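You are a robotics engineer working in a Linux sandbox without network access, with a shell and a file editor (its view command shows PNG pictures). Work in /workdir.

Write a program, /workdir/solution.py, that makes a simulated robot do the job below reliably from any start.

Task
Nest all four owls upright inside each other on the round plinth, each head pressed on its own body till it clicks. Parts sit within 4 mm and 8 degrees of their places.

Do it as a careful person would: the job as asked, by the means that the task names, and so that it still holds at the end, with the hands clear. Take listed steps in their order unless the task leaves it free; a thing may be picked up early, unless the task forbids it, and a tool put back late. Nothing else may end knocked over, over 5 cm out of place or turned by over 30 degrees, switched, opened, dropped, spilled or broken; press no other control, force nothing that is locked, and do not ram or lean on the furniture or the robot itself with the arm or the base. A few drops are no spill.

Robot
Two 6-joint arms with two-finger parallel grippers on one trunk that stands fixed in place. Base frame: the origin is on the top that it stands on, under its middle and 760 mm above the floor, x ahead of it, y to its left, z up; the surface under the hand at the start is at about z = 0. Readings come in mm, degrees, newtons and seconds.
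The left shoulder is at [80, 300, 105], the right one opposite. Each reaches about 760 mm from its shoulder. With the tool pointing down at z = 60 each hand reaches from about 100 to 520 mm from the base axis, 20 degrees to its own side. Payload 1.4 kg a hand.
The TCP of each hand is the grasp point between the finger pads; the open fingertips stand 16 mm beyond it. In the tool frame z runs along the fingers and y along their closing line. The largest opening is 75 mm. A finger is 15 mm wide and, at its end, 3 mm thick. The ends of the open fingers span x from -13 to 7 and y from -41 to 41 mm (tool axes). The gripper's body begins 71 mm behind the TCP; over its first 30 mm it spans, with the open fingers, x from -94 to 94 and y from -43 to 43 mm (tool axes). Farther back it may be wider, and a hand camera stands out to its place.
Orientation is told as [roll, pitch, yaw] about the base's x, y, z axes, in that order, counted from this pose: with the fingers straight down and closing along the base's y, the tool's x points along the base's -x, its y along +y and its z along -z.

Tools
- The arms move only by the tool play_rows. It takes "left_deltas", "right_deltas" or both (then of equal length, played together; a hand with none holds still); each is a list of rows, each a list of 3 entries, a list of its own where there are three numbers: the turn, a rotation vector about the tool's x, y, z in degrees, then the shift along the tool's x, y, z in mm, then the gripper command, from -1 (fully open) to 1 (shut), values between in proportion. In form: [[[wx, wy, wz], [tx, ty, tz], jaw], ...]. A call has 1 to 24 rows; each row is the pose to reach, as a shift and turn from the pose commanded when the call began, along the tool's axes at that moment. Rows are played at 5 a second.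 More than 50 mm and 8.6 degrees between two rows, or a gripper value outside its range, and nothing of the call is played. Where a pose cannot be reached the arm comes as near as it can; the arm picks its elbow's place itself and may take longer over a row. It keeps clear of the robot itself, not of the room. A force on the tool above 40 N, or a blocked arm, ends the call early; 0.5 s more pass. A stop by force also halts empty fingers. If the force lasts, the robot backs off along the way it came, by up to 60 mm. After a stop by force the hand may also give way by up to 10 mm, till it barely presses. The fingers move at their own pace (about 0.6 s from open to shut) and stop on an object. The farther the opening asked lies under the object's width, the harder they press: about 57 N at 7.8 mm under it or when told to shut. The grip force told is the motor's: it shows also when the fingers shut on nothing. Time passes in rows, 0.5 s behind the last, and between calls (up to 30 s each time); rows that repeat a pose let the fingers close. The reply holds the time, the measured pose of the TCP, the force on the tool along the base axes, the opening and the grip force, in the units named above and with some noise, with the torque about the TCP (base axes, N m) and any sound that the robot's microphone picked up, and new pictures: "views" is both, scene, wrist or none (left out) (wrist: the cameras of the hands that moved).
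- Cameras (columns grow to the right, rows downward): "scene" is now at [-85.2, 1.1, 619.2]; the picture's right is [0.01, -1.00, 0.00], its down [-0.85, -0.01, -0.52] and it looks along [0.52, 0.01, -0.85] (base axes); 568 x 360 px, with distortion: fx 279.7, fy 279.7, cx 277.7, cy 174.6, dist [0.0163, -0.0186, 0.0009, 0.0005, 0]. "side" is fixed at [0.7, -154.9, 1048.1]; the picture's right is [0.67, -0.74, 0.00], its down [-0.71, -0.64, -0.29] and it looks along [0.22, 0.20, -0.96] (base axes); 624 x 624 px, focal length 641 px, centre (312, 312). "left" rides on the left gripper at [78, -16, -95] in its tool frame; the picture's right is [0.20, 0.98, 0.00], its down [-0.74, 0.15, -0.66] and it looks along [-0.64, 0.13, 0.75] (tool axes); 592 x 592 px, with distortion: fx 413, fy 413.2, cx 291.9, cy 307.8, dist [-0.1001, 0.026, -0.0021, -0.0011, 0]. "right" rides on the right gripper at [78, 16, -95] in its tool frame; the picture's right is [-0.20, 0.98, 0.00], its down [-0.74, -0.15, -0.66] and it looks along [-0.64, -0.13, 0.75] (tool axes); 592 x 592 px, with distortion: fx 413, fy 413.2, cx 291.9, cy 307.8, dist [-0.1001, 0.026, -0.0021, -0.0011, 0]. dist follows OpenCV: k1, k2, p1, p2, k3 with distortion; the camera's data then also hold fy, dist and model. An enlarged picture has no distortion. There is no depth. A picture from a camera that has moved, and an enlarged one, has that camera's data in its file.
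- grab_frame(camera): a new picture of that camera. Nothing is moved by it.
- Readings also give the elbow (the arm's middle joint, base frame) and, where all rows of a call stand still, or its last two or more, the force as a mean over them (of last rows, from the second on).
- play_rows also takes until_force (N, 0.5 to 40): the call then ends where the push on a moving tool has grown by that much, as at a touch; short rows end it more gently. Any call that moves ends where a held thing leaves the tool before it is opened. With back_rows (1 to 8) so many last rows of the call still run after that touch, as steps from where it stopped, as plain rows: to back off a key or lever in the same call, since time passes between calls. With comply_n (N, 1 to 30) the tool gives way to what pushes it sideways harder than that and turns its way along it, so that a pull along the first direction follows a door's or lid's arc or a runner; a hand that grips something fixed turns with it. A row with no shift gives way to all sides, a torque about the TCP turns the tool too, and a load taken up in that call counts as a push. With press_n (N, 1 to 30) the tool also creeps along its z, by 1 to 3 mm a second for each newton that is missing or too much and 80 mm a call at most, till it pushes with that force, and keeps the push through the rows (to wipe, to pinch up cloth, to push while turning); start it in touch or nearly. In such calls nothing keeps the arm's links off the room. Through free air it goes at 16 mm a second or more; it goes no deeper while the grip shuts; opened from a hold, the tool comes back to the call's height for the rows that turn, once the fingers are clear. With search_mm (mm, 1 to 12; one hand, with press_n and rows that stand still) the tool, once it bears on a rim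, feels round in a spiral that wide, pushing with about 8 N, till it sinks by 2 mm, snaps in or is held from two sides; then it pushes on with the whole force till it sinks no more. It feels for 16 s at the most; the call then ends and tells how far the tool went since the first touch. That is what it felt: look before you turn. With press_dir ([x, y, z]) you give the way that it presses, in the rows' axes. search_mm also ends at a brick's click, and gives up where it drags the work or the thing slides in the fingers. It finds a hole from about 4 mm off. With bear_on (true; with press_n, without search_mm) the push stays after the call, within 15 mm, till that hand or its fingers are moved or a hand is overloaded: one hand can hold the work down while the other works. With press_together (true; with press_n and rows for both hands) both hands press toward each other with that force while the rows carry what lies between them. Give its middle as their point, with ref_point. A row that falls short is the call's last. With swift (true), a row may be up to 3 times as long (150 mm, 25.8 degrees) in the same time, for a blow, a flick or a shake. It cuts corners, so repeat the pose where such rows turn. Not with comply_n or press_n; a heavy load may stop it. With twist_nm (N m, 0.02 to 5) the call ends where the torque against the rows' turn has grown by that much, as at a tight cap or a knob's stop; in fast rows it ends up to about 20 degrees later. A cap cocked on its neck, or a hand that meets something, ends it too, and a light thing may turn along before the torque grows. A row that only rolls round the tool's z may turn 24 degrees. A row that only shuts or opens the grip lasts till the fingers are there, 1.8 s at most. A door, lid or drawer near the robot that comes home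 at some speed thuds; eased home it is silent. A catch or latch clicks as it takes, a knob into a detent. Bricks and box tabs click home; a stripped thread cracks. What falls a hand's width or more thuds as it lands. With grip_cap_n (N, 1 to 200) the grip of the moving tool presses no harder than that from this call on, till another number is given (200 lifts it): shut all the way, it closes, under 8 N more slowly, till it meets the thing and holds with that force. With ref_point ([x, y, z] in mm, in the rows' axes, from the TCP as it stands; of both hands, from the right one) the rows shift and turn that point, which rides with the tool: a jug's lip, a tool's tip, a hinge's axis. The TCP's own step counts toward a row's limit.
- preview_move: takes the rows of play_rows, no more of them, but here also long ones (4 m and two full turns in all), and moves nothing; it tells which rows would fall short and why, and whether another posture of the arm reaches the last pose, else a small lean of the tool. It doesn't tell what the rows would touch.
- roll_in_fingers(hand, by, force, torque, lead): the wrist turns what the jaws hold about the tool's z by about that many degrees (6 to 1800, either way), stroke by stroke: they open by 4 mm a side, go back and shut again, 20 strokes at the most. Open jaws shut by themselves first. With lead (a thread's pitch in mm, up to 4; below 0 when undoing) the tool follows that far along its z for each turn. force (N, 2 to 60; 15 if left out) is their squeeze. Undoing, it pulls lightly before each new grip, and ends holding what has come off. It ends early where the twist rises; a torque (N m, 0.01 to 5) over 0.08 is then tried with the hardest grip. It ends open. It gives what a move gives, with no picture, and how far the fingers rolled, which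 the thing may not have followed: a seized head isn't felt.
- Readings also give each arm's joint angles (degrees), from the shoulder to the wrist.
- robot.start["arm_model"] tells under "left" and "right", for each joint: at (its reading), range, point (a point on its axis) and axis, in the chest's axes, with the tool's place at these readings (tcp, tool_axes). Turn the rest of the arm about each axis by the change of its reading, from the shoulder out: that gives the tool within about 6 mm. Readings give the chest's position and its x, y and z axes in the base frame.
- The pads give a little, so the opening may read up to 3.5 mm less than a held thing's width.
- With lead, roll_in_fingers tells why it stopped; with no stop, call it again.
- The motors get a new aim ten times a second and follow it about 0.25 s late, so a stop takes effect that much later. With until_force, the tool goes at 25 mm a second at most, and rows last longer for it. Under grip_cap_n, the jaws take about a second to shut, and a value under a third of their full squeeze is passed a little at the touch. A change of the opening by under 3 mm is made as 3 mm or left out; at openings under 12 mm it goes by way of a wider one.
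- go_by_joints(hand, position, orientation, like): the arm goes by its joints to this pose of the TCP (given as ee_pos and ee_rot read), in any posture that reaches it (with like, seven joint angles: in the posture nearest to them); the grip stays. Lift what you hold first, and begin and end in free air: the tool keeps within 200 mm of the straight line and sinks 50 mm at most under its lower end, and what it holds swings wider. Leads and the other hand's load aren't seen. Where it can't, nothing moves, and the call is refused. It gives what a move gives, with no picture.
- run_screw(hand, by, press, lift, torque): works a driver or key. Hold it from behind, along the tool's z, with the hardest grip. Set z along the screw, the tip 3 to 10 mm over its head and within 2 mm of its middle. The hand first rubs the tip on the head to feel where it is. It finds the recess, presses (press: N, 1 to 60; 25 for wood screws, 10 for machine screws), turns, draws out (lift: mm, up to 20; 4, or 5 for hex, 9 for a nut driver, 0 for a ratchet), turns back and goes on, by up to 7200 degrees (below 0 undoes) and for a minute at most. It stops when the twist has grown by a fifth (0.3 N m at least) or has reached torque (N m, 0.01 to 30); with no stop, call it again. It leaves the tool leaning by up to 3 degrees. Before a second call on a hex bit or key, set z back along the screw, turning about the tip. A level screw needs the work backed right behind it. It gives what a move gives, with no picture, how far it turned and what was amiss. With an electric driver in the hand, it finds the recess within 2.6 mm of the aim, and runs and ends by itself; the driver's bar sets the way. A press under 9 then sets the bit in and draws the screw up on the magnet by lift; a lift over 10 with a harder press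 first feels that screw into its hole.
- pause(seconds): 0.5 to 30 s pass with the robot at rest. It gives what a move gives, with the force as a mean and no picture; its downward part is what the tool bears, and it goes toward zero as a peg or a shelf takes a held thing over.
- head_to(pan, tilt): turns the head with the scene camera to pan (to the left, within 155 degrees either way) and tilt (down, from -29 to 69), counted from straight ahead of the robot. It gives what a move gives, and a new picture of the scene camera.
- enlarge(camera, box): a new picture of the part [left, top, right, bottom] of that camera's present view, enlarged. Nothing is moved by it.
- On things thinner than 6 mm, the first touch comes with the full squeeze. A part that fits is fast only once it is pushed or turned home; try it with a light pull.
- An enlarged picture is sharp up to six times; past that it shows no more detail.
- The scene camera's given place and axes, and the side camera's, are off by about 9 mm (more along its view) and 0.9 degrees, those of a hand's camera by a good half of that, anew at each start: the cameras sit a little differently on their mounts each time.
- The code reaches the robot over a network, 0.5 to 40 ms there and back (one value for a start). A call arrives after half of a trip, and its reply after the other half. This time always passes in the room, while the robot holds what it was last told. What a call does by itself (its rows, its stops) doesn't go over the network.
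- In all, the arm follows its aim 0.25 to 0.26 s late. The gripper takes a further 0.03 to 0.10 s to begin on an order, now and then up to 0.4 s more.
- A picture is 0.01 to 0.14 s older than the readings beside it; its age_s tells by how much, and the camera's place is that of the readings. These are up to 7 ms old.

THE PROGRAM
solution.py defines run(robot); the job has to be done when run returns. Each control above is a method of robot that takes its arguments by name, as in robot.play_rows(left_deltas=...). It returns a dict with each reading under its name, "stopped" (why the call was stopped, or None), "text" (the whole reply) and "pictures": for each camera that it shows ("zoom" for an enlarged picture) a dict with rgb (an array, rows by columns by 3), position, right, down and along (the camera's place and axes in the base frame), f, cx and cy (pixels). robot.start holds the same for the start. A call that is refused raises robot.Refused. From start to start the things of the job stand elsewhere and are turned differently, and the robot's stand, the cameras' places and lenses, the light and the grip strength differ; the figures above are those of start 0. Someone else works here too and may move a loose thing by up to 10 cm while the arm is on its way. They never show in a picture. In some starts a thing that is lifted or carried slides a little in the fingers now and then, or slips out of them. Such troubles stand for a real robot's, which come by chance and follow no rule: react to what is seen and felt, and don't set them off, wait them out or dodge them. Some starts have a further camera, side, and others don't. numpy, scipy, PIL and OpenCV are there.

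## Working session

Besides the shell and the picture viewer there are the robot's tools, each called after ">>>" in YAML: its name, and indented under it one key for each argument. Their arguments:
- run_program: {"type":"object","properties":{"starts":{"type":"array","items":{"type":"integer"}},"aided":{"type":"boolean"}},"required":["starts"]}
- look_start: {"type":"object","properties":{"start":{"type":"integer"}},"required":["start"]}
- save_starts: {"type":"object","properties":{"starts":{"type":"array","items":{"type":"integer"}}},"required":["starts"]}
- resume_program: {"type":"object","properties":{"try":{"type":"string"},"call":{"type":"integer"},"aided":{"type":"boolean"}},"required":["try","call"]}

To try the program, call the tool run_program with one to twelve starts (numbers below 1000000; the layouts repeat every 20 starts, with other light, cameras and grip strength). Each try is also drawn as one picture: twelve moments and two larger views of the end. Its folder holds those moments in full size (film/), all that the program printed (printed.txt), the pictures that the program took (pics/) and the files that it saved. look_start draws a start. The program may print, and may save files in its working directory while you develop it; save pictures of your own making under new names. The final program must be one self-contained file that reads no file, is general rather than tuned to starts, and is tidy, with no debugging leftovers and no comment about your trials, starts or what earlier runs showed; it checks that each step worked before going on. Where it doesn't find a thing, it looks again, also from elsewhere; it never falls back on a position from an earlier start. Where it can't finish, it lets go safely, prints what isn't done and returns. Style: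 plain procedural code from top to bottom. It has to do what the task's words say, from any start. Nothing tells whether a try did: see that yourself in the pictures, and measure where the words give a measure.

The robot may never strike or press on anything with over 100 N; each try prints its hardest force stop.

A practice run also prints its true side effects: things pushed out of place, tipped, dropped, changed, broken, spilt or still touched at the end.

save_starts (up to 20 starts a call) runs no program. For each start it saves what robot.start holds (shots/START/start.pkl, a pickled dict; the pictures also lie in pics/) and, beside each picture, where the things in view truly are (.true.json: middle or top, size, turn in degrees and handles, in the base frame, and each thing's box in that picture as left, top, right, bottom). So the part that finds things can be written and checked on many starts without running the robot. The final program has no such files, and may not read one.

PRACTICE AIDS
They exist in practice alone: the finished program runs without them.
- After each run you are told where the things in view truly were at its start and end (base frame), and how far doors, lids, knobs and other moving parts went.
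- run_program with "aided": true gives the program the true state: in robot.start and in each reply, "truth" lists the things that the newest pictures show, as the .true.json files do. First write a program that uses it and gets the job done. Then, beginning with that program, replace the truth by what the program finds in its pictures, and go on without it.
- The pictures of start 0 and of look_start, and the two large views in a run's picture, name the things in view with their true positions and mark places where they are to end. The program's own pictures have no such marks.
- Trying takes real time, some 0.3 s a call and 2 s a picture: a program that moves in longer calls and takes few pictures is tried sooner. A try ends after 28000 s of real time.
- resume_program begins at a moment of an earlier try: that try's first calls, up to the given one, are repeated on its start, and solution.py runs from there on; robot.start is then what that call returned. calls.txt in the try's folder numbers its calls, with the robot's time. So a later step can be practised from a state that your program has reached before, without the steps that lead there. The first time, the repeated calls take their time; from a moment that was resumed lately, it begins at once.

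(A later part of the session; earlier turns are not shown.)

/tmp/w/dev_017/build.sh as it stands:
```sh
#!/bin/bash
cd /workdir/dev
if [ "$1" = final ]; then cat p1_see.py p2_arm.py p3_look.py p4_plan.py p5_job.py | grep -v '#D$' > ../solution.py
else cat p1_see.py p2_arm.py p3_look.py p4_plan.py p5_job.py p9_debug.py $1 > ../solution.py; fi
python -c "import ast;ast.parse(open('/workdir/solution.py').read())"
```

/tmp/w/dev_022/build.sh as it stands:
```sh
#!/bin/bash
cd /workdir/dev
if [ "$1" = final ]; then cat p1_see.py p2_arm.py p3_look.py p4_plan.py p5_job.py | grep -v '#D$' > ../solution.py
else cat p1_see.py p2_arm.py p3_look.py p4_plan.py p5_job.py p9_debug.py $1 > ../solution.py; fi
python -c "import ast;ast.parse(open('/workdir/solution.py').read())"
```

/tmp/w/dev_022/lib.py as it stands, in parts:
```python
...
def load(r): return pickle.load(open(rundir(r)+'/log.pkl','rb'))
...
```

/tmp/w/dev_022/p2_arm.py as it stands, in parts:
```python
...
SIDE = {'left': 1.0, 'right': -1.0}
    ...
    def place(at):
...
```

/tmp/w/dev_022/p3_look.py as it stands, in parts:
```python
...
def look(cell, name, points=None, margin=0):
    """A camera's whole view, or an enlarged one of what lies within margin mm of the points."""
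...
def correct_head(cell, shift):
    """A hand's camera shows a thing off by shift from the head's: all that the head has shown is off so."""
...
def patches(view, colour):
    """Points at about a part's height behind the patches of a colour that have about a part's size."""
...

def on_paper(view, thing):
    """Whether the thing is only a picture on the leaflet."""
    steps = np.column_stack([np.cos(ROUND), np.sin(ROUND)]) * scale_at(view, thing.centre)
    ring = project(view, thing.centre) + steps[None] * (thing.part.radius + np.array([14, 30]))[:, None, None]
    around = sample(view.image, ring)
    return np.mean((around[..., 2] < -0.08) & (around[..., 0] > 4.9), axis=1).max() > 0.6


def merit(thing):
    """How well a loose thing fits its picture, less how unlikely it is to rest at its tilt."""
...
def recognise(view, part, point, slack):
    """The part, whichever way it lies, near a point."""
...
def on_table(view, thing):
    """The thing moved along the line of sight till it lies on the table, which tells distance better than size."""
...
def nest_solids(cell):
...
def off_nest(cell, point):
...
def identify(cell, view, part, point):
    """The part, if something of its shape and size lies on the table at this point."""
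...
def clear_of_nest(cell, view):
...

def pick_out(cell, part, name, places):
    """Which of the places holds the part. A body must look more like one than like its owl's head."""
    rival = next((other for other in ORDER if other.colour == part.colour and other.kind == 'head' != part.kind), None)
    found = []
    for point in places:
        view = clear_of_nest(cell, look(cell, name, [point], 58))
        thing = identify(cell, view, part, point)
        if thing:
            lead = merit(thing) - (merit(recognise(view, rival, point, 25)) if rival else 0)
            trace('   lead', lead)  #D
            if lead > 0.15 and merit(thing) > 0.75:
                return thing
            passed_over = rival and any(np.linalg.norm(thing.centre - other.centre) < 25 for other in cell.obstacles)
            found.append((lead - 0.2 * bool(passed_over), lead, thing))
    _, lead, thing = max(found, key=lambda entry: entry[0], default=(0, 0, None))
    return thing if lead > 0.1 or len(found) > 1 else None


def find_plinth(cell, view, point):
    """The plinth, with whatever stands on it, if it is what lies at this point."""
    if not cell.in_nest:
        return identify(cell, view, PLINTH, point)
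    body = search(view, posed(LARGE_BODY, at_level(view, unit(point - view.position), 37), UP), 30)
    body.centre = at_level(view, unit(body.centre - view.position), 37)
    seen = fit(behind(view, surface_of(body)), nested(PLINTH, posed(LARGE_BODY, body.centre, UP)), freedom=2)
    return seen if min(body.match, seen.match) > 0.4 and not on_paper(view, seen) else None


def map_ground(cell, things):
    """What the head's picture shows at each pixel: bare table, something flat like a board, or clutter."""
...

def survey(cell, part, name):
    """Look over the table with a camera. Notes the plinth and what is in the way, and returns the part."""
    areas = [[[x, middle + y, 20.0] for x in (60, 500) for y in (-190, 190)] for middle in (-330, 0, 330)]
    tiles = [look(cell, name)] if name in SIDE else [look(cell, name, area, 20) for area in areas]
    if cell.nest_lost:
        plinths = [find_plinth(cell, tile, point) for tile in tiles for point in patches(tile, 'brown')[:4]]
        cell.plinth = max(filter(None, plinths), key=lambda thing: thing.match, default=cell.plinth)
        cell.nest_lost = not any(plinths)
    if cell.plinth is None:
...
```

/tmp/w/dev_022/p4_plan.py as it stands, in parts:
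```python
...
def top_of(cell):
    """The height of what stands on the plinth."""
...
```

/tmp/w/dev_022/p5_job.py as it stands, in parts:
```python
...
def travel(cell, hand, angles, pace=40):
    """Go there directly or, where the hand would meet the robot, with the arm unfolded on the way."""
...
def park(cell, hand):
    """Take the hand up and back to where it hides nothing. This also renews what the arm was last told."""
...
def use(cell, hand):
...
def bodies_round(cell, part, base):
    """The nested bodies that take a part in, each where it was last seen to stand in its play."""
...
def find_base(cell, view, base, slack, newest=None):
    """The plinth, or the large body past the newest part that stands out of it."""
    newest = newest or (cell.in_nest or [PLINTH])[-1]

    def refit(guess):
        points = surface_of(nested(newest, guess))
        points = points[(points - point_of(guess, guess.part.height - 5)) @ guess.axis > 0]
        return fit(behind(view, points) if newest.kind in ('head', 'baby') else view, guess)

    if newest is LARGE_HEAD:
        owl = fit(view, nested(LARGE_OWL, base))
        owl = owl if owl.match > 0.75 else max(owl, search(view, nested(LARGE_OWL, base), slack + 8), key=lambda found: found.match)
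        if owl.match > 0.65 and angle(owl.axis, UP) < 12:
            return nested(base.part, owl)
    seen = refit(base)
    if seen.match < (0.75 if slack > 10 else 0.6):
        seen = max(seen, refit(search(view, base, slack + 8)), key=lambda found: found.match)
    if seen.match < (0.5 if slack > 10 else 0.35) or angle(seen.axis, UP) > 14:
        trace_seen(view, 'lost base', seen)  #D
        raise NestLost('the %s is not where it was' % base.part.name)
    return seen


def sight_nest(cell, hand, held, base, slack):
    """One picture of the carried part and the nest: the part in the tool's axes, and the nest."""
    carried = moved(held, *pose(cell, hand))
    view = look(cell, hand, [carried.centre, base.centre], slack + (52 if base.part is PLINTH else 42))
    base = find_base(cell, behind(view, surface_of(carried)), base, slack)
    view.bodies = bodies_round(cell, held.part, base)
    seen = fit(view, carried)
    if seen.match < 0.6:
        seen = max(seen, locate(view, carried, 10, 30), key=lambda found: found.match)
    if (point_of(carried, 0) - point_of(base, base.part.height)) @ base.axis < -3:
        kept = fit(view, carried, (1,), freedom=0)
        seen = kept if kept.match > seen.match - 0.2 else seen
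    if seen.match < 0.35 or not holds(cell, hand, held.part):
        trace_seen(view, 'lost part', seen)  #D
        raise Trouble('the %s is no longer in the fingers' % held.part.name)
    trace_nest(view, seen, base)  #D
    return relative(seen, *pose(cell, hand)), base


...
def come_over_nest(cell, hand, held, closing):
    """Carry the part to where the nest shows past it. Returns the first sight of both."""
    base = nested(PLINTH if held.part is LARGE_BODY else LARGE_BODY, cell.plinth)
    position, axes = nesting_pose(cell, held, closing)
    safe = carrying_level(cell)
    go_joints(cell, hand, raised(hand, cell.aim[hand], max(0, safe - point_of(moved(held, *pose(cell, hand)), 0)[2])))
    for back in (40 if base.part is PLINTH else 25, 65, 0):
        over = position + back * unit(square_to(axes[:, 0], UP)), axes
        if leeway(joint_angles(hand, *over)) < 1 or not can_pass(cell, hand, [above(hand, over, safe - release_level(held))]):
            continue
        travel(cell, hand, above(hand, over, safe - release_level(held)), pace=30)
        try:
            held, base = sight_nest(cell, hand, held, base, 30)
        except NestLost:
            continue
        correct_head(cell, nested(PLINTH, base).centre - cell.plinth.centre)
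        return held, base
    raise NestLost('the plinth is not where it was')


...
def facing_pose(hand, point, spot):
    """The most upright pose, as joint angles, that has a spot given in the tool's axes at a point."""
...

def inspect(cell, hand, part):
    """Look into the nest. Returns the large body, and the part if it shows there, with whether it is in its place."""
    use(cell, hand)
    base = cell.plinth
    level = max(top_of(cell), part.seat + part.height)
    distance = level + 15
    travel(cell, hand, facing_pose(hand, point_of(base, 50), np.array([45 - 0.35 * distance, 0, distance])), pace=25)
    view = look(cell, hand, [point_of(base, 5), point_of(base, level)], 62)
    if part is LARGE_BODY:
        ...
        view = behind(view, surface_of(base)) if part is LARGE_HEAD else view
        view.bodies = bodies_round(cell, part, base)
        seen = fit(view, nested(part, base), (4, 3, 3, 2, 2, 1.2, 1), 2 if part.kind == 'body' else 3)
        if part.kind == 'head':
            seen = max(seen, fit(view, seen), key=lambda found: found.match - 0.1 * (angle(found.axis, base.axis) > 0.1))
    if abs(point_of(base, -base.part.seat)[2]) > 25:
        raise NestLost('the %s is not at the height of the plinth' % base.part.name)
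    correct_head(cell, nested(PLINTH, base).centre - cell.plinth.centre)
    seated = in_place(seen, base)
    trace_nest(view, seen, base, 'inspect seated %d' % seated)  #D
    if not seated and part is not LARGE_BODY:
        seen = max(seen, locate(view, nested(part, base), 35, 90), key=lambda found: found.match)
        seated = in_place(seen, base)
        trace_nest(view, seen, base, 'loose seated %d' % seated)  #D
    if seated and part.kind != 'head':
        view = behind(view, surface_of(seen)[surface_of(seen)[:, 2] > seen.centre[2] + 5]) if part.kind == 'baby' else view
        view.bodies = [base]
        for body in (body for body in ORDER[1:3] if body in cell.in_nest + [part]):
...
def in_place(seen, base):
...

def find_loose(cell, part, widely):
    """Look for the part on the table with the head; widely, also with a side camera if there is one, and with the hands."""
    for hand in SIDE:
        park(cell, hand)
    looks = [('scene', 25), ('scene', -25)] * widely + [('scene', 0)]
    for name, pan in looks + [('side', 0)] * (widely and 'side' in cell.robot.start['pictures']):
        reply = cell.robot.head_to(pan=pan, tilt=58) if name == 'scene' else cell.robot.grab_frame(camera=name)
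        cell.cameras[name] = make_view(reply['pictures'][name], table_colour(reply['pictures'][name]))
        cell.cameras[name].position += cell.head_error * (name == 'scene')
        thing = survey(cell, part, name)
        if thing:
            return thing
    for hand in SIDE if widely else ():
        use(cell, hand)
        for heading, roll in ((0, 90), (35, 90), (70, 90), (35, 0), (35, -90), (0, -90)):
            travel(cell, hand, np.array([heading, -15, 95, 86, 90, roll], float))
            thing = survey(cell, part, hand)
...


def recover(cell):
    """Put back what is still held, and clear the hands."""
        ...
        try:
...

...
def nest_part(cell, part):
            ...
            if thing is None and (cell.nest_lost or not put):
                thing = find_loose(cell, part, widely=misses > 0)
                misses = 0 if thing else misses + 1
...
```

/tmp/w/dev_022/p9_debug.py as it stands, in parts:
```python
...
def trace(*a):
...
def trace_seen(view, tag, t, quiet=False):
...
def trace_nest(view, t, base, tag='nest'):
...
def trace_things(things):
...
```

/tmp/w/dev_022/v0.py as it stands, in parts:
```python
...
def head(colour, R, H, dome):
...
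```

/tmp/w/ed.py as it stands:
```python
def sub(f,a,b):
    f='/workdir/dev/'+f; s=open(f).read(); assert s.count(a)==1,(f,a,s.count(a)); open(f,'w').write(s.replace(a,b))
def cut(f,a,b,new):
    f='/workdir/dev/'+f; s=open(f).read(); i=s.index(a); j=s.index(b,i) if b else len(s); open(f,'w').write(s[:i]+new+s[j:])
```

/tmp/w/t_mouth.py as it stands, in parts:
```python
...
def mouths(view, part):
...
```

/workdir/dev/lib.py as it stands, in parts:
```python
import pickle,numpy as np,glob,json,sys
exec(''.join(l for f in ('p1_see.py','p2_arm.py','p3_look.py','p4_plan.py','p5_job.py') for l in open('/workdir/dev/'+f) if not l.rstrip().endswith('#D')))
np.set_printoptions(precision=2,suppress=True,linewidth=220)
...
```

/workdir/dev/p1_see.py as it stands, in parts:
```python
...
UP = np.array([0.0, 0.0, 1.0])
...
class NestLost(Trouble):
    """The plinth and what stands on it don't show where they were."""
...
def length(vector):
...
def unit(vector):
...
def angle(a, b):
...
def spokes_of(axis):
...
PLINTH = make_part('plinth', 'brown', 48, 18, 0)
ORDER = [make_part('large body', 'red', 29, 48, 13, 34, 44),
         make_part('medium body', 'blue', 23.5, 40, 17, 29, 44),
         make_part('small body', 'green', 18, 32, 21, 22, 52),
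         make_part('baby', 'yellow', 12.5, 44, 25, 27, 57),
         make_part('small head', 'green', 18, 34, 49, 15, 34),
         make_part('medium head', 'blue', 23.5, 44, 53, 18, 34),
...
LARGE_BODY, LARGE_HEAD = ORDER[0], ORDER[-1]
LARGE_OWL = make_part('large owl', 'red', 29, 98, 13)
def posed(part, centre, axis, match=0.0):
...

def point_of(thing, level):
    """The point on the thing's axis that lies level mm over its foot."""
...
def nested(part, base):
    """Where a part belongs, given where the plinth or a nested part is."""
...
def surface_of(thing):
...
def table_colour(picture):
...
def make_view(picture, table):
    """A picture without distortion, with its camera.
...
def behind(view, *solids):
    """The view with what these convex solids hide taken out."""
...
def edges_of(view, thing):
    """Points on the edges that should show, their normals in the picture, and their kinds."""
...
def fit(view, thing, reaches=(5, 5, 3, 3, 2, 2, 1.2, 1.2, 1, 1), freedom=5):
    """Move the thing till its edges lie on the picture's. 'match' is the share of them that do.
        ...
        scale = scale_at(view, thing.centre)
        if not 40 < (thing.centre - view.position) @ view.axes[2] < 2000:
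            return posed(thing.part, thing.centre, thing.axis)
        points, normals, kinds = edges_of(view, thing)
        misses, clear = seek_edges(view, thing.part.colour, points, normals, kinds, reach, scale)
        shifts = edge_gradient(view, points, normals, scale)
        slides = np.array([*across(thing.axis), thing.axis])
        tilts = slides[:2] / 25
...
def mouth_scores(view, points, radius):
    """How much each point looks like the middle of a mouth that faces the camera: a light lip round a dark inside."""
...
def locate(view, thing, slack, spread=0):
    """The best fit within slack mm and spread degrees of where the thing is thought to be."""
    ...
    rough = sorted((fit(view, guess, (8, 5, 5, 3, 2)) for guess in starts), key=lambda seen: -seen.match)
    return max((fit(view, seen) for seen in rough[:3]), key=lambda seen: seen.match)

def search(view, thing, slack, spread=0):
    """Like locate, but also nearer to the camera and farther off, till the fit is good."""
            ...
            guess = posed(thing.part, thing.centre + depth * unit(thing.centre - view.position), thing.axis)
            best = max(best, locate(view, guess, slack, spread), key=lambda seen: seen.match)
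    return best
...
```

```bash
cd /workdir/dev && python - <<'E'
exec(open('/tmp/w/ed.py').read())
# --- fit guard, best_of
sub('p1_see.py','''def point_of(thing, level):''','''def best_of(things):
    return max(things, key=lambda thing: thing.match)


def point_of(thing, level):''')
sub('p1_see.py','''        if not 40 < (thing.centre - view.position) @ view.axes[2] < 2000:
            return posed(thing.part, thing.centre, thing.axis)
        points, normals, kinds = edges_of(view, thing)
''','''        if not 40 < (thing.centre - view.position) @ view.axes[2] < 2000:
            return posed(thing.part, thing.centre, thing.axis)
        points, normals, kinds = edges_of(view, thing)
        if len(points) < 20:
            return posed(thing.part, thing.centre, thing.axis)
''')
sub('p1_see.py','''    return max((fit(view, seen) for seen in rough[:3]), key=lambda seen: seen.match)''','''    return best_of(fit(view, seen) for seen in rough[:3])''')
sub('p1_see.py','''            best = max(best, locate(view, guess, slack, spread), key=lambda seen: seen.match)''','''            best = best_of([best, locate(view, guess, slack, spread)])''')
# --- survey
sub('p3_look.py','''def on_paper(view, thing):''','''def mouths(view, body):
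    """Rough poses of the body where something like its mouth faces the camera."""
    rims = np.stack(np.meshgrid(np.arange(0, 540, 3.0), np.arange(-570, 571, 3.0), [body.height]), -1)[:, :, 0]
    scores, found = mouth_scores(view, rims, body.radius), []
    while scores.max() > 0.25 and len(found) < 4:
        rim = rims.reshape(-1, 3)[np.argmax(scores)]
        scores[length(rims - rim) < 25] = 0
        axis = unit(view.position - rim)
        found.append(fit(view, posed(body, rim - axis * body.height / 2, axis)))
    return [thing for thing in found if thing.match > 0.5]


def on_paper(view, thing):''')
cut('p3_look.py','def pick_out(','def find_plinth','''def pick_out(cell, part, name, places, least):
    """Which of the places holds the part, with at least this merit. A body must not look more like its owl's head."""
    rival = next((other for other in ORDER if other.colour == part.colour and other.kind == 'head' != part.kind), None)
    found = []
    for point in places:
        view = clear_of_nest(cell, look(cell, name, [point], 58))
        thing = identify(cell, view, part, point)
        if thing:
            lead = merit(thing) - (merit(recognise(view, rival, point, 25)) if rival else 0)
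            trace('   lead', lead)  #D
            if lead > 0.15 and merit(thing) > 0.75:
                return thing
            found.append((lead, thing))
    needed = 0.1 if len(found) < 2 else -0.1
    return max([(needed, None)] + [pair for pair in found if merit(pair[1]) > least], key=lambda pair: pair[0])[1]


''')
cut('p3_look.py','def survey(',None,'''def loose_things(cell, view):
    """Rough poses of all that looks like a part that is not yet nested, each with the point where it shows."""
    loose, found = [part for part in ORDER if part not in cell.in_nest], []
    for colour in dict.fromkeys(part.colour for part in loose):
        for point in (point for point in patches(view, colour) if off_nest(cell, point)):
            rough = best_of(locate(view, posed(part, point, UP), 22) for part in loose if part.colour == colour)
            found.append((on_table(view, rough), point))
    for body in (part for part in loose if part.kind == 'body'):
        things = (on_table(view, rough) for rough in mouths(view, body))
        found += [(thing, thing.centre) for thing in things if off_nest(cell, thing.centre)]
    return found


def survey(cell, part, name, least):
    """Look over the table with a camera. Notes the plinth and what is in the way, and returns the part."""
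    areas = [[[x, middle + y, 20.0] for x in (60, 500) for y in (-190, 190)] for middle in (-330, 0, 330)]
    tiles = [look(cell, name)] if name in SIDE else [look(cell, name, area, 20) for area in areas]
    if cell.nest_lost:
        plinths = [find_plinth(cell, tile, point) for tile in tiles for point in patches(tile, 'brown')[:4]]
        if any(plinths):
            centre = best_of(filter(None, plinths)).centre
            cell.plinth, cell.nest_lost = posed(PLINTH, [*centre[:2], PLINTH.height / 2], UP), False
    if cell.plinth is None:
        return None
    cell.plinth.centre[2] = PLINTH.height / 2
    found = [pair for tile in tiles for pair in loose_things(cell, clear_of_nest(cell, tile))]
    obstacles, places = [rough for rough, _ in found if rough.match > 0.3], []
    for rough, point in sorted(found, key=lambda pair: length(pair[1] - cell.plinth.centre)):
        if rough.part.colour == part.colour and all(length(point - other) > 15 for other in places):
            places.append(point)
    thing = pick_out(cell, part, name, places[:8], least)
    if thing:
        cell.obstacles = [other for other in obstacles + cell.obstacles * (name in SIDE)
                          if length(other.centre - thing.centre) > part.radius + 5]
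        trace_things([thing, cell.plinth])  #D
    if name == 'scene':
        cell.ground = map_ground(cell, obstacles + nest_solids(cell) + [cell.plinth] + [thing] * bool(thing))
    return thing


''')
# --- base finding
cut('p5_job.py','    if newest is LARGE_HEAD:\n        owl','def sight_nest','''    if newest is LARGE_HEAD:
        owl = fit(view, nested(LARGE_OWL, base))
        if owl.match < 0.75:
            owl = best_of([owl, search(view, nested(LARGE_OWL, base), slack + 8)])
        if owl.match > 0.65 and angle(owl.axis, UP) < 14:
            return nested(base.part, owl)
    seen = refit(base)
    if seen.match < (0.75 if slack > 10 else 0.6):
        seen = best_of([seen, refit(search(view, base, slack + 8))])
    if seen.match < (0.8 if slack > 10 else 0.6):
        tilted = [posed(seen.part, seen.centre, seen.axis + 0.1 * spoke) for spoke in spokes_of(seen.axis)[::16]]
        seen = best_of([seen] + [refit(guess) for guess in tilted])
    if seen.match < np.interp(slack, [9, 25, 70], [0.35, 0.5, 0.65]) or angle(seen.axis, UP) > 15:
        trace_seen(view, 'lost base', seen)  #D
        raise NestLost('the %s is not where it was' % base.part.name)
    return seen


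''')
sub('p5_job.py','''        try:
            held, base = sight_nest(cell, hand, held, base, 30)
        except NestLost:
            continue
        correct_head(cell, nested(PLINTH, base).centre - cell.plinth.centre)
        return held, base
''','''        for slack in (30, 70):
            try:
                held, base = sight_nest(cell, hand, held, base, slack)
            except NestLost:
                continue
            correct_head(cell, nested(PLINTH, base).centre - cell.plinth.centre)
            return held, base
''')
cut('p5_job.py','def inspect(',"    seated = in_place(seen, base)\n    trace_nest(view, seen, base, 'inspect",'''def face_nest(cell, hand, part, slack):
    """Go to where the hand's camera looks into the nest. Returns its view and what the part is to stand in."""
    level = max(top_of(cell), part.seat + part.height)
    distance = level + 15
    spot = np.array([45 - 0.35 * distance, 0, distance])
    travel(cell, hand, facing_pose(hand, point_of(cell.plinth, 50), spot), pace=25)
    view = look(cell, hand, [point_of(cell.plinth, 5), point_of(cell.plinth, level)], slack + 37)
    if part is LARGE_BODY:
        body = search(view, nested(part, cell.plinth), slack, 30)
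        base = find_base(cell, behind(view, surface_of(body)) if body.match > 0.4 else view, cell.plinth, slack)
    else:
        base = find_base(cell, view, nested(LARGE_BODY, cell.plinth), slack, part)
    if abs(point_of(base, -base.part.seat)[2]) > 25:
        raise NestLost('the %s is not at the height of the plinth' % base.part.name)
    correct_head(cell, nested(PLINTH, base).centre - cell.plinth.centre)
    return view, base


def inspect(cell, hand, part):
    """Look into the nest. Returns what bears the part, the part as it shows there, and whether it is in its place."""
    use(cell, hand)
    try:
        view, base = face_nest(cell, hand, part, 25)
    except NestLost:
        face_nest(cell, hand, part, 70)
        view, base = face_nest(cell, hand, part, 25)
    if part is LARGE_BODY:
        seen = search(view, nested(part, base), 25, 30)
    else:
        view = behind(view, surface_of(base)) if part is LARGE_HEAD else view
        view.bodies = bodies_round(cell, part, base)
        seen = fit(view, nested(part, base), (4, 3, 3, 2, 2, 1.2, 1), 2 if part.kind == 'body' else 3)
        if part.kind == 'head':
            tilted = fit(view, seen)
            seen = tilted if tilted.match > seen.match + 0.1 else seen
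''')
s=open('/workdir/dev/p5_job.py').read()
import re
s=re.sub(r'max\((\w+), (locate\(.*\)), key=lambda found: found\.match\)',r'best_of([\1, \2])',s)
open('/workdir/dev/p5_job.py','w').write(s)
E
grep -n "key=lambda" p*.py; python /tmp/w/t_base.py | tail -1
```

```text
p1_see.py:136:    return max(things, key=lambda thing: thing.match)
p1_see.py:409:    return sorted(found, key=lambda guess: -guess.match)
p1_see.py:443:    rough = sorted((fit(view, guess, (8, 5, 5, 3, 2)) for guess in starts), key=lambda seen: -seen.match)
p3_look.py:64:    for box, middle in sorted(zip(boxes[1:], middles[1:]), key=lambda patch: -patch[0][4]):
p3_look.py:162:    return max([(needed, None)] + [pair for pair in found if merit(pair[1]) > least], key=lambda pair: pair[0])[1]
p3_look.py:218:    for rough, point in sorted(found, key=lambda pair: length(pair[1] - cell.plinth.centre)):
p4_plan.py:262:        hold = min(holds, key=lambda hold: hold.taking.min() + hold.onward.min())
p5_job.py:341:    return min(poses, key=lambda pair: pair[0])[1]
1 162
```

```bash
cd /workdir/dev && python - <<'E'
exec(open('/tmp/w/ed.py').read())
cut('p5_job.py','def find_loose(','def recover','''def find_loose(cell, part, misses):
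    """Look for the part on the table with the head. After a miss, also to the sides and with the other cameras;
    after two, a poorer likeness will do."""
    widely, least = misses > 0, 0.62 if misses < 2 else 0.45
    for hand in SIDE:
        park(cell, hand)
    looks = [('scene', 25), ('scene', -25)] * widely + [('scene', 0)]
    for name, pan in looks + [('side', 0)] * (widely and 'side' in cell.robot.start['pictures']):
        reply = cell.robot.head_to(pan=pan, tilt=58) if name == 'scene' else cell.robot.grab_frame(camera=name)
        cell.cameras[name] = make_view(reply['pictures'][name], table_colour(reply['pictures'][name]))
        cell.cameras[name].position += cell.head_error * (name == 'scene')
        thing = survey(cell, part, name, least)
        if thing:
            return thing
    for hand in SIDE if widely else ():
        use(cell, hand)
        for heading, roll in ((0, 90), (35, 90), (70, 90), (35, 0), (35, -90), (0, -90)):
            travel(cell, hand, np.array([heading, -15, 95, 86, 90, roll], float))
            thing = survey(cell, part, hand, least)
            if thing:
                return thing
    return None


''')
sub('p5_job.py','find_loose(cell, part, widely=misses > 0)','find_loose(cell, part, misses)')
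E
./build.sh
cat > /tmp/w/t_mover.py <<'E'
import sys,glob,pickle,numpy as np
for d in sorted(glob.glob('/workdir/runs/%s_start*'%sys.argv[1])):
    try: calls,seen=pickle.load(open(d+'/log.pkl','rb'))
    except Exception: continue
    last={};out=[]
    for n,c in enumerate(calls):
        if isinstance(c[2],str): continue
        for t in c[2].get('truth',[]):
            p=np.array(t['centre']);nm=t['name']
            if nm in last:
                q,m,held=last[nm]
                if np.linalg.norm(p-q)>8 and p[2]<40 and q[2]<40 or ('owl' not in nm or 'board' in nm or 'plinth' in nm) and np.linalg.norm(p-q)>4: out.append('%s %d-%d %s->%s'%(nm,m,n,q.astype(int),p.astype(int)))
            last[nm]=p,n,0
    print(d.split('/')[-1],out)
E
python /tmp/w/t_mover.py '02[12]';python /tmp/w/t_mover.py '017'
```

```text
021_start0 ['lid 6-267 [ 640 -600   88]->[680  90 107]']
021_start16 ['lid 8-46 [ 640 -450   88]->[680 240 107]', 'lid 87-88 [680 240 107]->[ 640 -450   88]', 'lid 88-92 [ 640 -450   88]->[680 240 107]', 'small owl body 186-187 [204  76  20]->[202  66  16]']
021_start8 []
021_start9 []
022_start11 ['lid 6-88 [ 640 -600   88]->[680  90 107]', 'lid 91-106 [680  90 107]->[ 640 -600   88]', 'lid 111-124 [ 640 -600   88]->[680  90 107]', 'lid 127-142 [680  90 107]->[ 640 -600   88]', 'lid 147-160 [ 640 -600   88]->[680  90 107]', 'lid 163-178 [680  90 107]->[ 640 -600   88]', 'lid 189-202 [ 640 -600   88]->[680  90 107]', 'lid 205-220 [680  90 107]->[ 640 -600   88]', 'lid 225-238 [ 640 -600   88]->[680  90 107]', 'lid 241-256 [680  90 107]->[ 640 -600   88]', 'lid 261-274 [ 640 -600   88]->[680  90 107]', 'lid 277-292 [680  90 107]->[ 640 -600   88]', 'lid 297-310 [ 640 -600   88]->[680  90 107]']
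022_start12 []
022_start13 []
022_start4 []
022_start6 []
022_start7 []
017_start10 []
017_start12 []
017_start16 ['large owl body 25-26 [ 257 -140   32]->[ 199 -215   27]']
017_start2 ['large owl head 502-503 [279  48  33]->[271  38  27]']
017_start8 ['medium owl body 138-139 [298   4  24]->[ 377 -104   20]']
017_start9 ['baby owl 181-182 [ 410 -222   12]->[418 -84  12]', 'baby owl 182-183 [418 -84  12]->[423 -62  12]', 'baby owl 222-223 [240 -62  15]->[160 -64  12]', 'baby owl 223-224 [160 -64  12]->[108 -77  12]', 'owl body board 296-297 [ 300 -234    4]->[ 307 -226    4]']
```

>>> run_program:
  starts: [4,6,11,14,15,17]
  aided: true

```text
start 4: the program ran to its end; ended at 416 s after 578 calls; force stops 0; side effects: none; picture: runs/023_start4/film.png
truly, at the start (base frame, mm): large owl body middle [204.0, -392.0, 29.0], turned -12.0 degrees; medium owl body middle [209.0, -221.0, 28.0], turned 89.0 degrees; small owl body middle [304.0, -274.0, 24.0], turned 104.0 degrees; baby owl middle [203.0, -291.0, 30.0], turned -93.0 degrees; large owl head middle [142.0, 207.0, 32.0], turned 9.0 degrees; medium owl head middle [213.0, 37.0, 30.0], turned 116.0 degrees; small owl head middle [187.0, 109.0, 25.0], turned -90.0 degrees; milk jug middle [395.0, 305.0, 50.0], turned -170.0 degrees; leaflet middle [527.0, -295.0, 133.0], turned -93.0 degrees; kettle middle [457.0, 453.0, 114.0], turned 165.0 degrees; owl body board middle [262.0, -282.0, 4.0], turned -90.0 degrees; teapot lid middle [549.0, 183.0, 129.0], turned 110.0 degrees; kettle lid middle [484.0, 446.0, 215.0], turned to -0.0 degrees (shut 0.0, open 82.0); kettle base middle [487.0, 445.0, 12.0], turned 165.0 degrees; teapot middle [550.0, 180.0, 59.0], turned 110.0 degrees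; water jug middle [240.0, 520.0, 105.0], turned 110.0 degrees
truly, at the end (base frame, mm): large owl body middle [251.0, -90.0, 37.0], turned 118.0 degrees; medium owl body middle [251.0, -90.0, 37.0], turned 132.0 degrees; small owl body middle [251.0, -90.0, 37.0], turned 152.0 degrees; baby owl middle [250.0, -90.0, 47.0], turned -18.0 degrees; large owl head middle [251.0, -90.0, 84.0], turned -63.0 degrees; medium owl head middle [251.0, -90.0, 75.0], turned 117.0 degrees; small owl head middle [251.0, -90.0, 66.0], turned -90.0 degrees; kettle lid middle [484.0, 446.0, 215.0], turned to -0.0 degrees (shut 0.0, open 82.0); water jug middle [240.0, 520.0, 105.0], turned 110.0 degrees; kettle middle [457.0, 453.0, 114.0], turned 165.0 degrees; milk jug middle [395.0, 305.0, 50.0], turned -170.0 degrees; poetry book middle [300.0, -610.0, 33.0], turned 85.0 degrees; kettle switch middle [459.0, 553.0, 38.0], turned to 0.0 degrees (shut 0.0, open 14.0); owl body board middle [262.0, -282.0, 4.0], turned -90.0 degrees; travel book middle [300.0, -610.0, 12.0], turned 98.0 degrees; leaflet middle [527.0, -295.0, 133.0], turned -93.0 degrees
truly, parts that move: kettle lid turns from 0 (shut) to 82 (open) degrees: -0 at the start, -0 to -0 on the way, -0 at the end; kettle switch turns from 0 (shut) to 14 (open) degrees: 0 at the start, 0 to 0 on the way, 0 at the end
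large head: the right arm stopped: out of reach
large head: the right arm stopped: out of reach
All four owls are nested, and each head has clicked.

start 6: the program ran to its end; ended at 402 s after 524 calls; force stops 0; side effects: none; picture: runs/023_start6/film.png
truly, at the start (base frame, mm): large owl body middle [380.0, -316.0, 32.0], turned 24.0 degrees; medium owl body middle [246.0, -203.0, 28.0], turned 146.0 degrees; small owl body middle [308.0, -126.0, 19.0], turned -17.0 degrees; baby owl middle [264.0, -319.0, 30.0], turned -134.0 degrees; large owl head middle [276.0, 255.0, 33.0], turned 159.0 degrees; medium owl head middle [250.0, 49.0, 28.0], turned -148.0 degrees; small owl head middle [231.0, 159.0, 25.0], turned -91.0 degrees; milk jug middle [445.0, 355.0, 50.0], turned -170.0 degrees; owl body board middle [309.0, -236.0, 4.0], turned -92.0 degrees; leaflet middle [585.0, -265.0, 133.0], turned -88.0 degrees; teapot lid middle [599.0, 233.0, 129.0], turned 110.0 degrees; teapot middle [600.0, 230.0, 59.0], turned 110.0 degrees; kettle middle [507.0, 503.0, 114.0], turned 165.0 degrees; owl head board middle [231.0, 165.0, 4.0], turned -91.0 degrees; kettle lid middle [534.0, 496.0, 215.0], turned to -0.0 degrees (shut 0.0, open 82.0); kettle base middle [537.0, 495.0, 12.0], turned 165.0 degrees
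truly, at the end (base frame, mm): large owl body middle [300.0, -40.0, 37.0], turned 69.0 degrees; medium owl body middle [300.0, -40.0, 37.0], turned 163.0 degrees; small owl body middle [300.0, -40.0, 37.0], turned 58.0 degrees; baby owl middle [300.0, -40.0, 47.0], turned -58.0 degrees; large owl head middle [300.0, -40.0, 84.0], turned 98.0 degrees; medium owl head middle [300.0, -40.0, 75.0], turned -146.0 degrees; small owl head middle [300.0, -40.0, 66.0], turned -136.0 degrees; water jug middle [290.0, 570.0, 105.0], turned 110.0 degrees; kettle lid middle [534.0, 496.0, 215.0], turned to -0.0 degrees (shut 0.0, open 82.0); poetry book middle [350.0, -560.0, 33.0], turned 85.0 degrees; milk jug middle [445.0, 355.0, 50.0], turned -170.0 degrees; kettle middle [507.0, 503.0, 114.0], turned 165.0 degrees; travel book middle [350.0, -560.0, 12.0], turned 98.0 degrees; owl body board middle [309.0, -236.0, 4.0], turned -92.0 degrees; kettle switch middle [509.0, 603.0, 38.0], turned to 0.0 degrees (shut 0.0, open 14.0); leaflet middle [585.0, -265.0, 133.0], turned -88.0 degrees
truly, parts that move: kettle lid turns from 0 (shut) to 82 (open) degrees: -0 at the start, -0 to -0 on the way, -0 at the end; kettle switch turns from 0 (shut) to 14 (open) degrees: 0 at the start, 0 to 0 on the way, 0 at the end
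small body: the small body is not where it was
All four owls are nested, and each head has clicked.

start 11: the program ran to its end; ended at 374 s after 507 calls; force stops 0; side effects: none; picture: runs/023_start11/film.png
truly, at the start (base frame, mm): large owl body middle [271.0, -248.0, 32.0], turned 159.0 degrees; medium owl body middle [211.0, -128.0, 24.0], turned 173.0 degrees; small owl body middle [340.0, -140.0, 24.0], turned -90.0 degrees; baby owl middle [278.0, -159.0, 30.0], turned -103.0 degrees; large owl head middle [258.0, 300.0, 35.0], turned -173.0 degrees; medium owl head middle [264.0, 101.0, 27.0], turned 31.0 degrees; small owl head middle [188.0, 232.0, 22.0], turned -31.0 degrees; milk jug middle [445.0, 405.0, 50.0], turned -170.0 degrees; owl body board middle [300.0, -185.0, 4.0], turned -90.0 degrees; teapot lid middle [599.0, 283.0, 129.0], turned 110.0 degrees; owl head board middle [237.0, 215.0, 4.0], turned -90.0 degrees; teapot middle [600.0, 280.0, 59.0], turned 110.0 degrees; leaflet middle [602.0, -199.0, 133.0], turned -92.0 degrees; poetry book middle [350.0, -510.0, 33.0], turned 85.0 degrees; travel book middle [350.0, -510.0, 12.0], turned 98.0 degrees; sugar bowl lid middle [530.0, 80.0, 76.0], turned 90.0 degrees
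truly, at the end (base frame, mm): large owl body middle [300.0, 11.0, 37.0], turned -152.0 degrees; medium owl body middle [300.0, 11.0, 37.0], turned 137.0 degrees; small owl body middle [301.0, 11.0, 37.0], turned -76.0 degrees; baby owl middle [302.0, 12.0, 47.0], turned -88.0 degrees; large owl head middle [300.0, 11.0, 84.0], turned 127.0 degrees; medium owl head middle [300.0, 11.0, 75.0], turned 31.0 degrees; small owl head middle [301.0, 11.0, 66.0], turned -106.0 degrees; kettle lid middle [534.0, 546.0, 215.0], turned to -0.0 degrees (shut 0.0, open 82.0); water jug middle [290.0, 620.0, 105.0], turned 110.0 degrees; poetry book middle [350.0, -510.0, 33.0], turned 85.0 degrees; travel book middle [350.0, -510.0, 12.0], turned 98.0 degrees; milk jug middle [445.0, 405.0, 50.0], turned -170.0 degrees; kettle middle [507.0, 553.0, 114.0], turned 165.0 degrees; owl head board middle [237.0, 215.0, 4.0], turned -90.0 degrees; owl body board middle [300.0, -185.0, 4.0], turned -90.0 degrees; teapot lid middle [599.0, 283.0, 129.0], turned 110.0 degrees
truly, parts that move: kettle lid turns from 0 (shut) to 82 (open) degrees: -0 at the start, -0 to -0 on the way, -0 at the end
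All four owls are nested, and each head has clicked.

start 14: the program ran to its end; ended at 358 s after 519 calls; force stops 0; side effects: none; picture: runs/023_start14/film.png
truly, at the start (base frame, mm): large owl body middle [316.0, -177.0, 32.0], turned 156.0 degrees; medium owl body middle [160.0, -213.0, 24.0], turned 89.0 degrees; small owl body middle [183.0, -143.0, 24.0], turned -170.0 degrees; baby owl middle [229.0, -168.0, 30.0], turned 93.0 degrees; large owl head middle [196.0, 254.0, 35.0], turned -77.0 degrees; medium owl head middle [227.0, 67.0, 28.0], turned 21.0 degrees; small owl head middle [144.0, 158.0, 23.0], turned 42.0 degrees; milk jug middle [395.0, 355.0, 50.0], turned -170.0 degrees; teapot lid middle [549.0, 233.0, 129.0], turned 110.0 degrees; leaflet middle [565.0, -241.0, 133.0], turned -90.0 degrees; teapot middle [550.0, 230.0, 59.0], turned 110.0 degrees; owl body board middle [250.0, -235.0, 4.0], turned -90.0 degrees; kettle middle [457.0, 503.0, 114.0], turned 165.0 degrees; kettle lid middle [484.0, 496.0, 215.0], turned to -0.0 degrees (shut 0.0, open 82.0); kettle base middle [487.0, 495.0, 12.0], turned 165.0 degrees; owl head board middle [187.0, 165.0, 4.0], turned -90.0 degrees
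truly, at the end (base frame, mm): large owl body middle [250.0, -39.0, 37.0], turned -175.0 degrees; medium owl body middle [250.0, -40.0, 37.0], turned 158.0 degrees; small owl body middle [250.0, -39.0, 37.0], turned 179.0 degrees; baby owl middle [249.0, -39.0, 47.0], turned 116.0 degrees; large owl head middle [250.0, -39.0, 84.0], turned -169.0 degrees; medium owl head middle [250.0, -40.0, 75.0], turned 0.0 degrees; small owl head middle [250.0, -39.0, 66.0], turned 10.0 degrees; kettle lid middle [484.0, 496.0, 215.0], turned to -0.0 degrees (shut 0.0, open 82.0); water jug middle [240.0, 570.0, 105.0], turned 110.0 degrees; kettle middle [457.0, 503.0, 114.0], turned 165.0 degrees; poetry book middle [300.0, -560.0, 33.0], turned 85.0 degrees; milk jug middle [395.0, 355.0, 50.0], turned -170.0 degrees; travel book middle [300.0, -560.0, 12.0], turned 98.0 degrees; owl body board middle [250.0, -235.0, 4.0], turned -90.0 degrees; kettle switch middle [459.0, 603.0, 38.0], turned to 0.0 degrees (shut 0.0, open 14.0); teapot lid middle [549.0, 233.0, 129.0], turned 110.0 degrees
truly, parts that move: kettle lid turns from 0 (shut) to 82 (open) degrees: -0 at the start, -0 to -0 on the way, -0 at the end; kettle switch turns from 0 (shut) to 14 (open) degrees: 0 at the start, 0 to 0 on the way, 0 at the end
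All four owls are nested, and each head has clicked.

start 15: the program ran to its end; ended at 377 s after 478 calls; force stops 0; side effects: none; picture: runs/023_start15/film.png
truly, at the start (base frame, mm): large owl body middle [341.0, -219.0, 32.0], turned 100.0 degrees; medium owl body middle [240.0, -198.0, 28.0], turned -121.0 degrees; small owl body middle [329.0, -57.0, 24.0], turned -101.0 degrees; baby owl middle [372.0, -136.0, 30.0], turned -132.0 degrees; large owl head middle [189.0, 386.0, 31.0], turned -109.0 degrees; medium owl head middle [254.0, 196.0, 30.0], turned -63.0 degrees; small owl head middle [224.0, 277.0, 25.0], turned -84.0 degrees; milk jug middle [445.0, 455.0, 50.0], turned -170.0 degrees; poetry book middle [350.0, -460.0, 33.0], turned 85.0 degrees; owl head board middle [237.0, 265.0, 4.0], turned -90.0 degrees; travel book middle [350.0, -460.0, 12.0], turned 98.0 degrees; teapot lid middle [599.0, 333.0, 129.0], turned 110.0 degrees; sugar bowl lid middle [530.0, 130.0, 76.0], turned 90.0 degrees; teapot middle [600.0, 330.0, 59.0], turned 110.0 degrees; owl body board middle [303.0, -132.0, 4.0], turned -91.0 degrees; sugar bowl middle [530.0, 130.0, 33.0], turned 90.0 degrees
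truly, at the end (base frame, mm): large owl body middle [299.0, 60.0, 37.0], turned 150.0 degrees; medium owl body middle [299.0, 60.0, 37.0], turned -67.0 degrees; small owl body middle [299.0, 60.0, 37.0], turned -78.0 degrees; baby owl middle [299.0, 59.0, 47.0], turned -101.0 degrees; large owl head middle [299.0, 60.0, 84.0], turned 132.0 degrees; medium owl head middle [299.0, 60.0, 75.0], turned -78.0 degrees; small owl head middle [299.0, 60.0, 66.0], turned -160.0 degrees; poetry book middle [350.0, -460.0, 33.0], turned 85.0 degrees; kettle lid middle [534.0, 596.0, 215.0], turned to -0.0 degrees (shut 0.0, open 82.0); travel book middle [350.0, -460.0, 12.0], turned 98.0 degrees; water jug middle [290.0, 670.0, 105.0], turned 110.0 degrees; milk jug middle [445.0, 455.0, 50.0], turned -170.0 degrees; owl head board middle [237.0, 265.0, 4.0], turned -90.0 degrees; kettle middle [507.0, 603.0, 114.0], turned 165.0 degrees; teapot lid middle [599.0, 333.0, 129.0], turned 110.0 degrees
truly, parts that move: kettle lid turns from 0 (shut) to 82 (open) degrees: -0 at the start, -0 to -0 on the way, -0 at the end
All four owls are nested, and each head has clicked.

start 17: the program ran to its end; ended at 709 s after 862 calls; force stops 0; side effects: none; picture: runs/023_start17/film.png
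truly, at the start (base frame, mm): large owl body middle [311.0, -239.0, 30.0], turned 170.0 degrees; medium owl body middle [196.0, -28.0, 25.0], turned -58.0 degrees; small owl body middle [295.0, -46.0, 24.0], turned 47.0 degrees; baby owl middle [240.0, -172.0, 30.0], turned -78.0 degrees; large owl head middle [235.0, 356.0, 32.0], turned 155.0 degrees; medium owl head middle [187.0, 187.0, 30.0], turned -90.0 degrees; small owl head middle [144.0, 252.0, 23.0], turned -6.0 degrees; teapot lid middle [549.0, 333.0, 129.0], turned 110.0 degrees; teapot middle [550.0, 330.0, 59.0], turned 110.0 degrees; milk jug middle [395.0, 455.0, 50.0], turned -170.0 degrees; sugar bowl lid middle [480.0, 130.0, 76.0], turned 90.0 degrees; leaflet middle [550.0, -165.0, 133.0], turned -88.0 degrees; sugar bowl middle [480.0, 130.0, 33.0], turned 90.0 degrees; poetry book middle [300.0, -460.0, 33.0], turned 85.0 degrees; travel book middle [300.0, -460.0, 12.0], turned 98.0 degrees; owl head board middle [187.0, 265.0, 4.0], turned -90.0 degrees
truly, at the end (base frame, mm): large owl body middle [251.0, 53.0, 37.0], turned -123.0 degrees; medium owl body middle [251.0, 53.0, 37.0], turned -82.0 degrees; small owl body middle [251.0, 53.0, 37.0], turned 61.0 degrees; baby owl middle [250.0, 54.0, 47.0], turned -36.0 degrees; large owl head middle [251.0, 53.0, 84.0], turned 61.0 degrees; medium owl head middle [251.0, 53.0, 75.0], turned -115.0 degrees; small owl head middle [251.0, 53.0, 66.0], turned -60.0 degrees; kettle lid middle [484.0, 596.0, 215.0], turned to -0.0 degrees (shut 0.0, open 82.0); poetry book middle [300.0, -460.0, 33.0], turned 85.0 degrees; milk jug middle [395.0, 455.0, 50.0], turned -170.0 degrees; travel book middle [300.0, -460.0, 12.0], turned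 98.0 degrees; water jug middle [240.0, 670.0, 105.0], turned 110.0 degrees; teapot lid middle [549.0, 333.0, 129.0], turned 110.0 degrees; kettle middle [457.0, 603.0, 114.0], turned 165.0 degrees; owl head board middle [174.0, 265.0, 4.0], turned -85.0 degrees; teapot middle [550.0, 330.0, 59.0], turned 110.0 degrees
truly, parts that move: kettle lid turns from 0 (shut) to 82 (open) degrees: -0 at the start, -0 to -0 on the way, -0 at the end
medium body: the right arm stopped: stopped in row 2 (right hand): the held thing left the tool; the commanded pose is now the measured one
medium body: it is not in its place
medium body: the left arm stopped: stopped in row 1 (left hand): the held thing left the tool; the commanded pose is now the measured one
small head: the left arm stopped: stopped in row 3 (left hand): the held thing left the tool; the commanded pose is now the measured one
small head: it is not in its place
small head: the small head is not where it was
small head: the left arm stopped: stopped in row 1 (left hand): the held thing left the tool; the commanded pose is now the measured one
while clearing the hands: the left arm stopped: stopped in row 1 (left hand): the held thing left the tool; the commanded pose is now the measured one
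medium head: the medium head did not come along
All four owls are nested, and each head has clicked.
```

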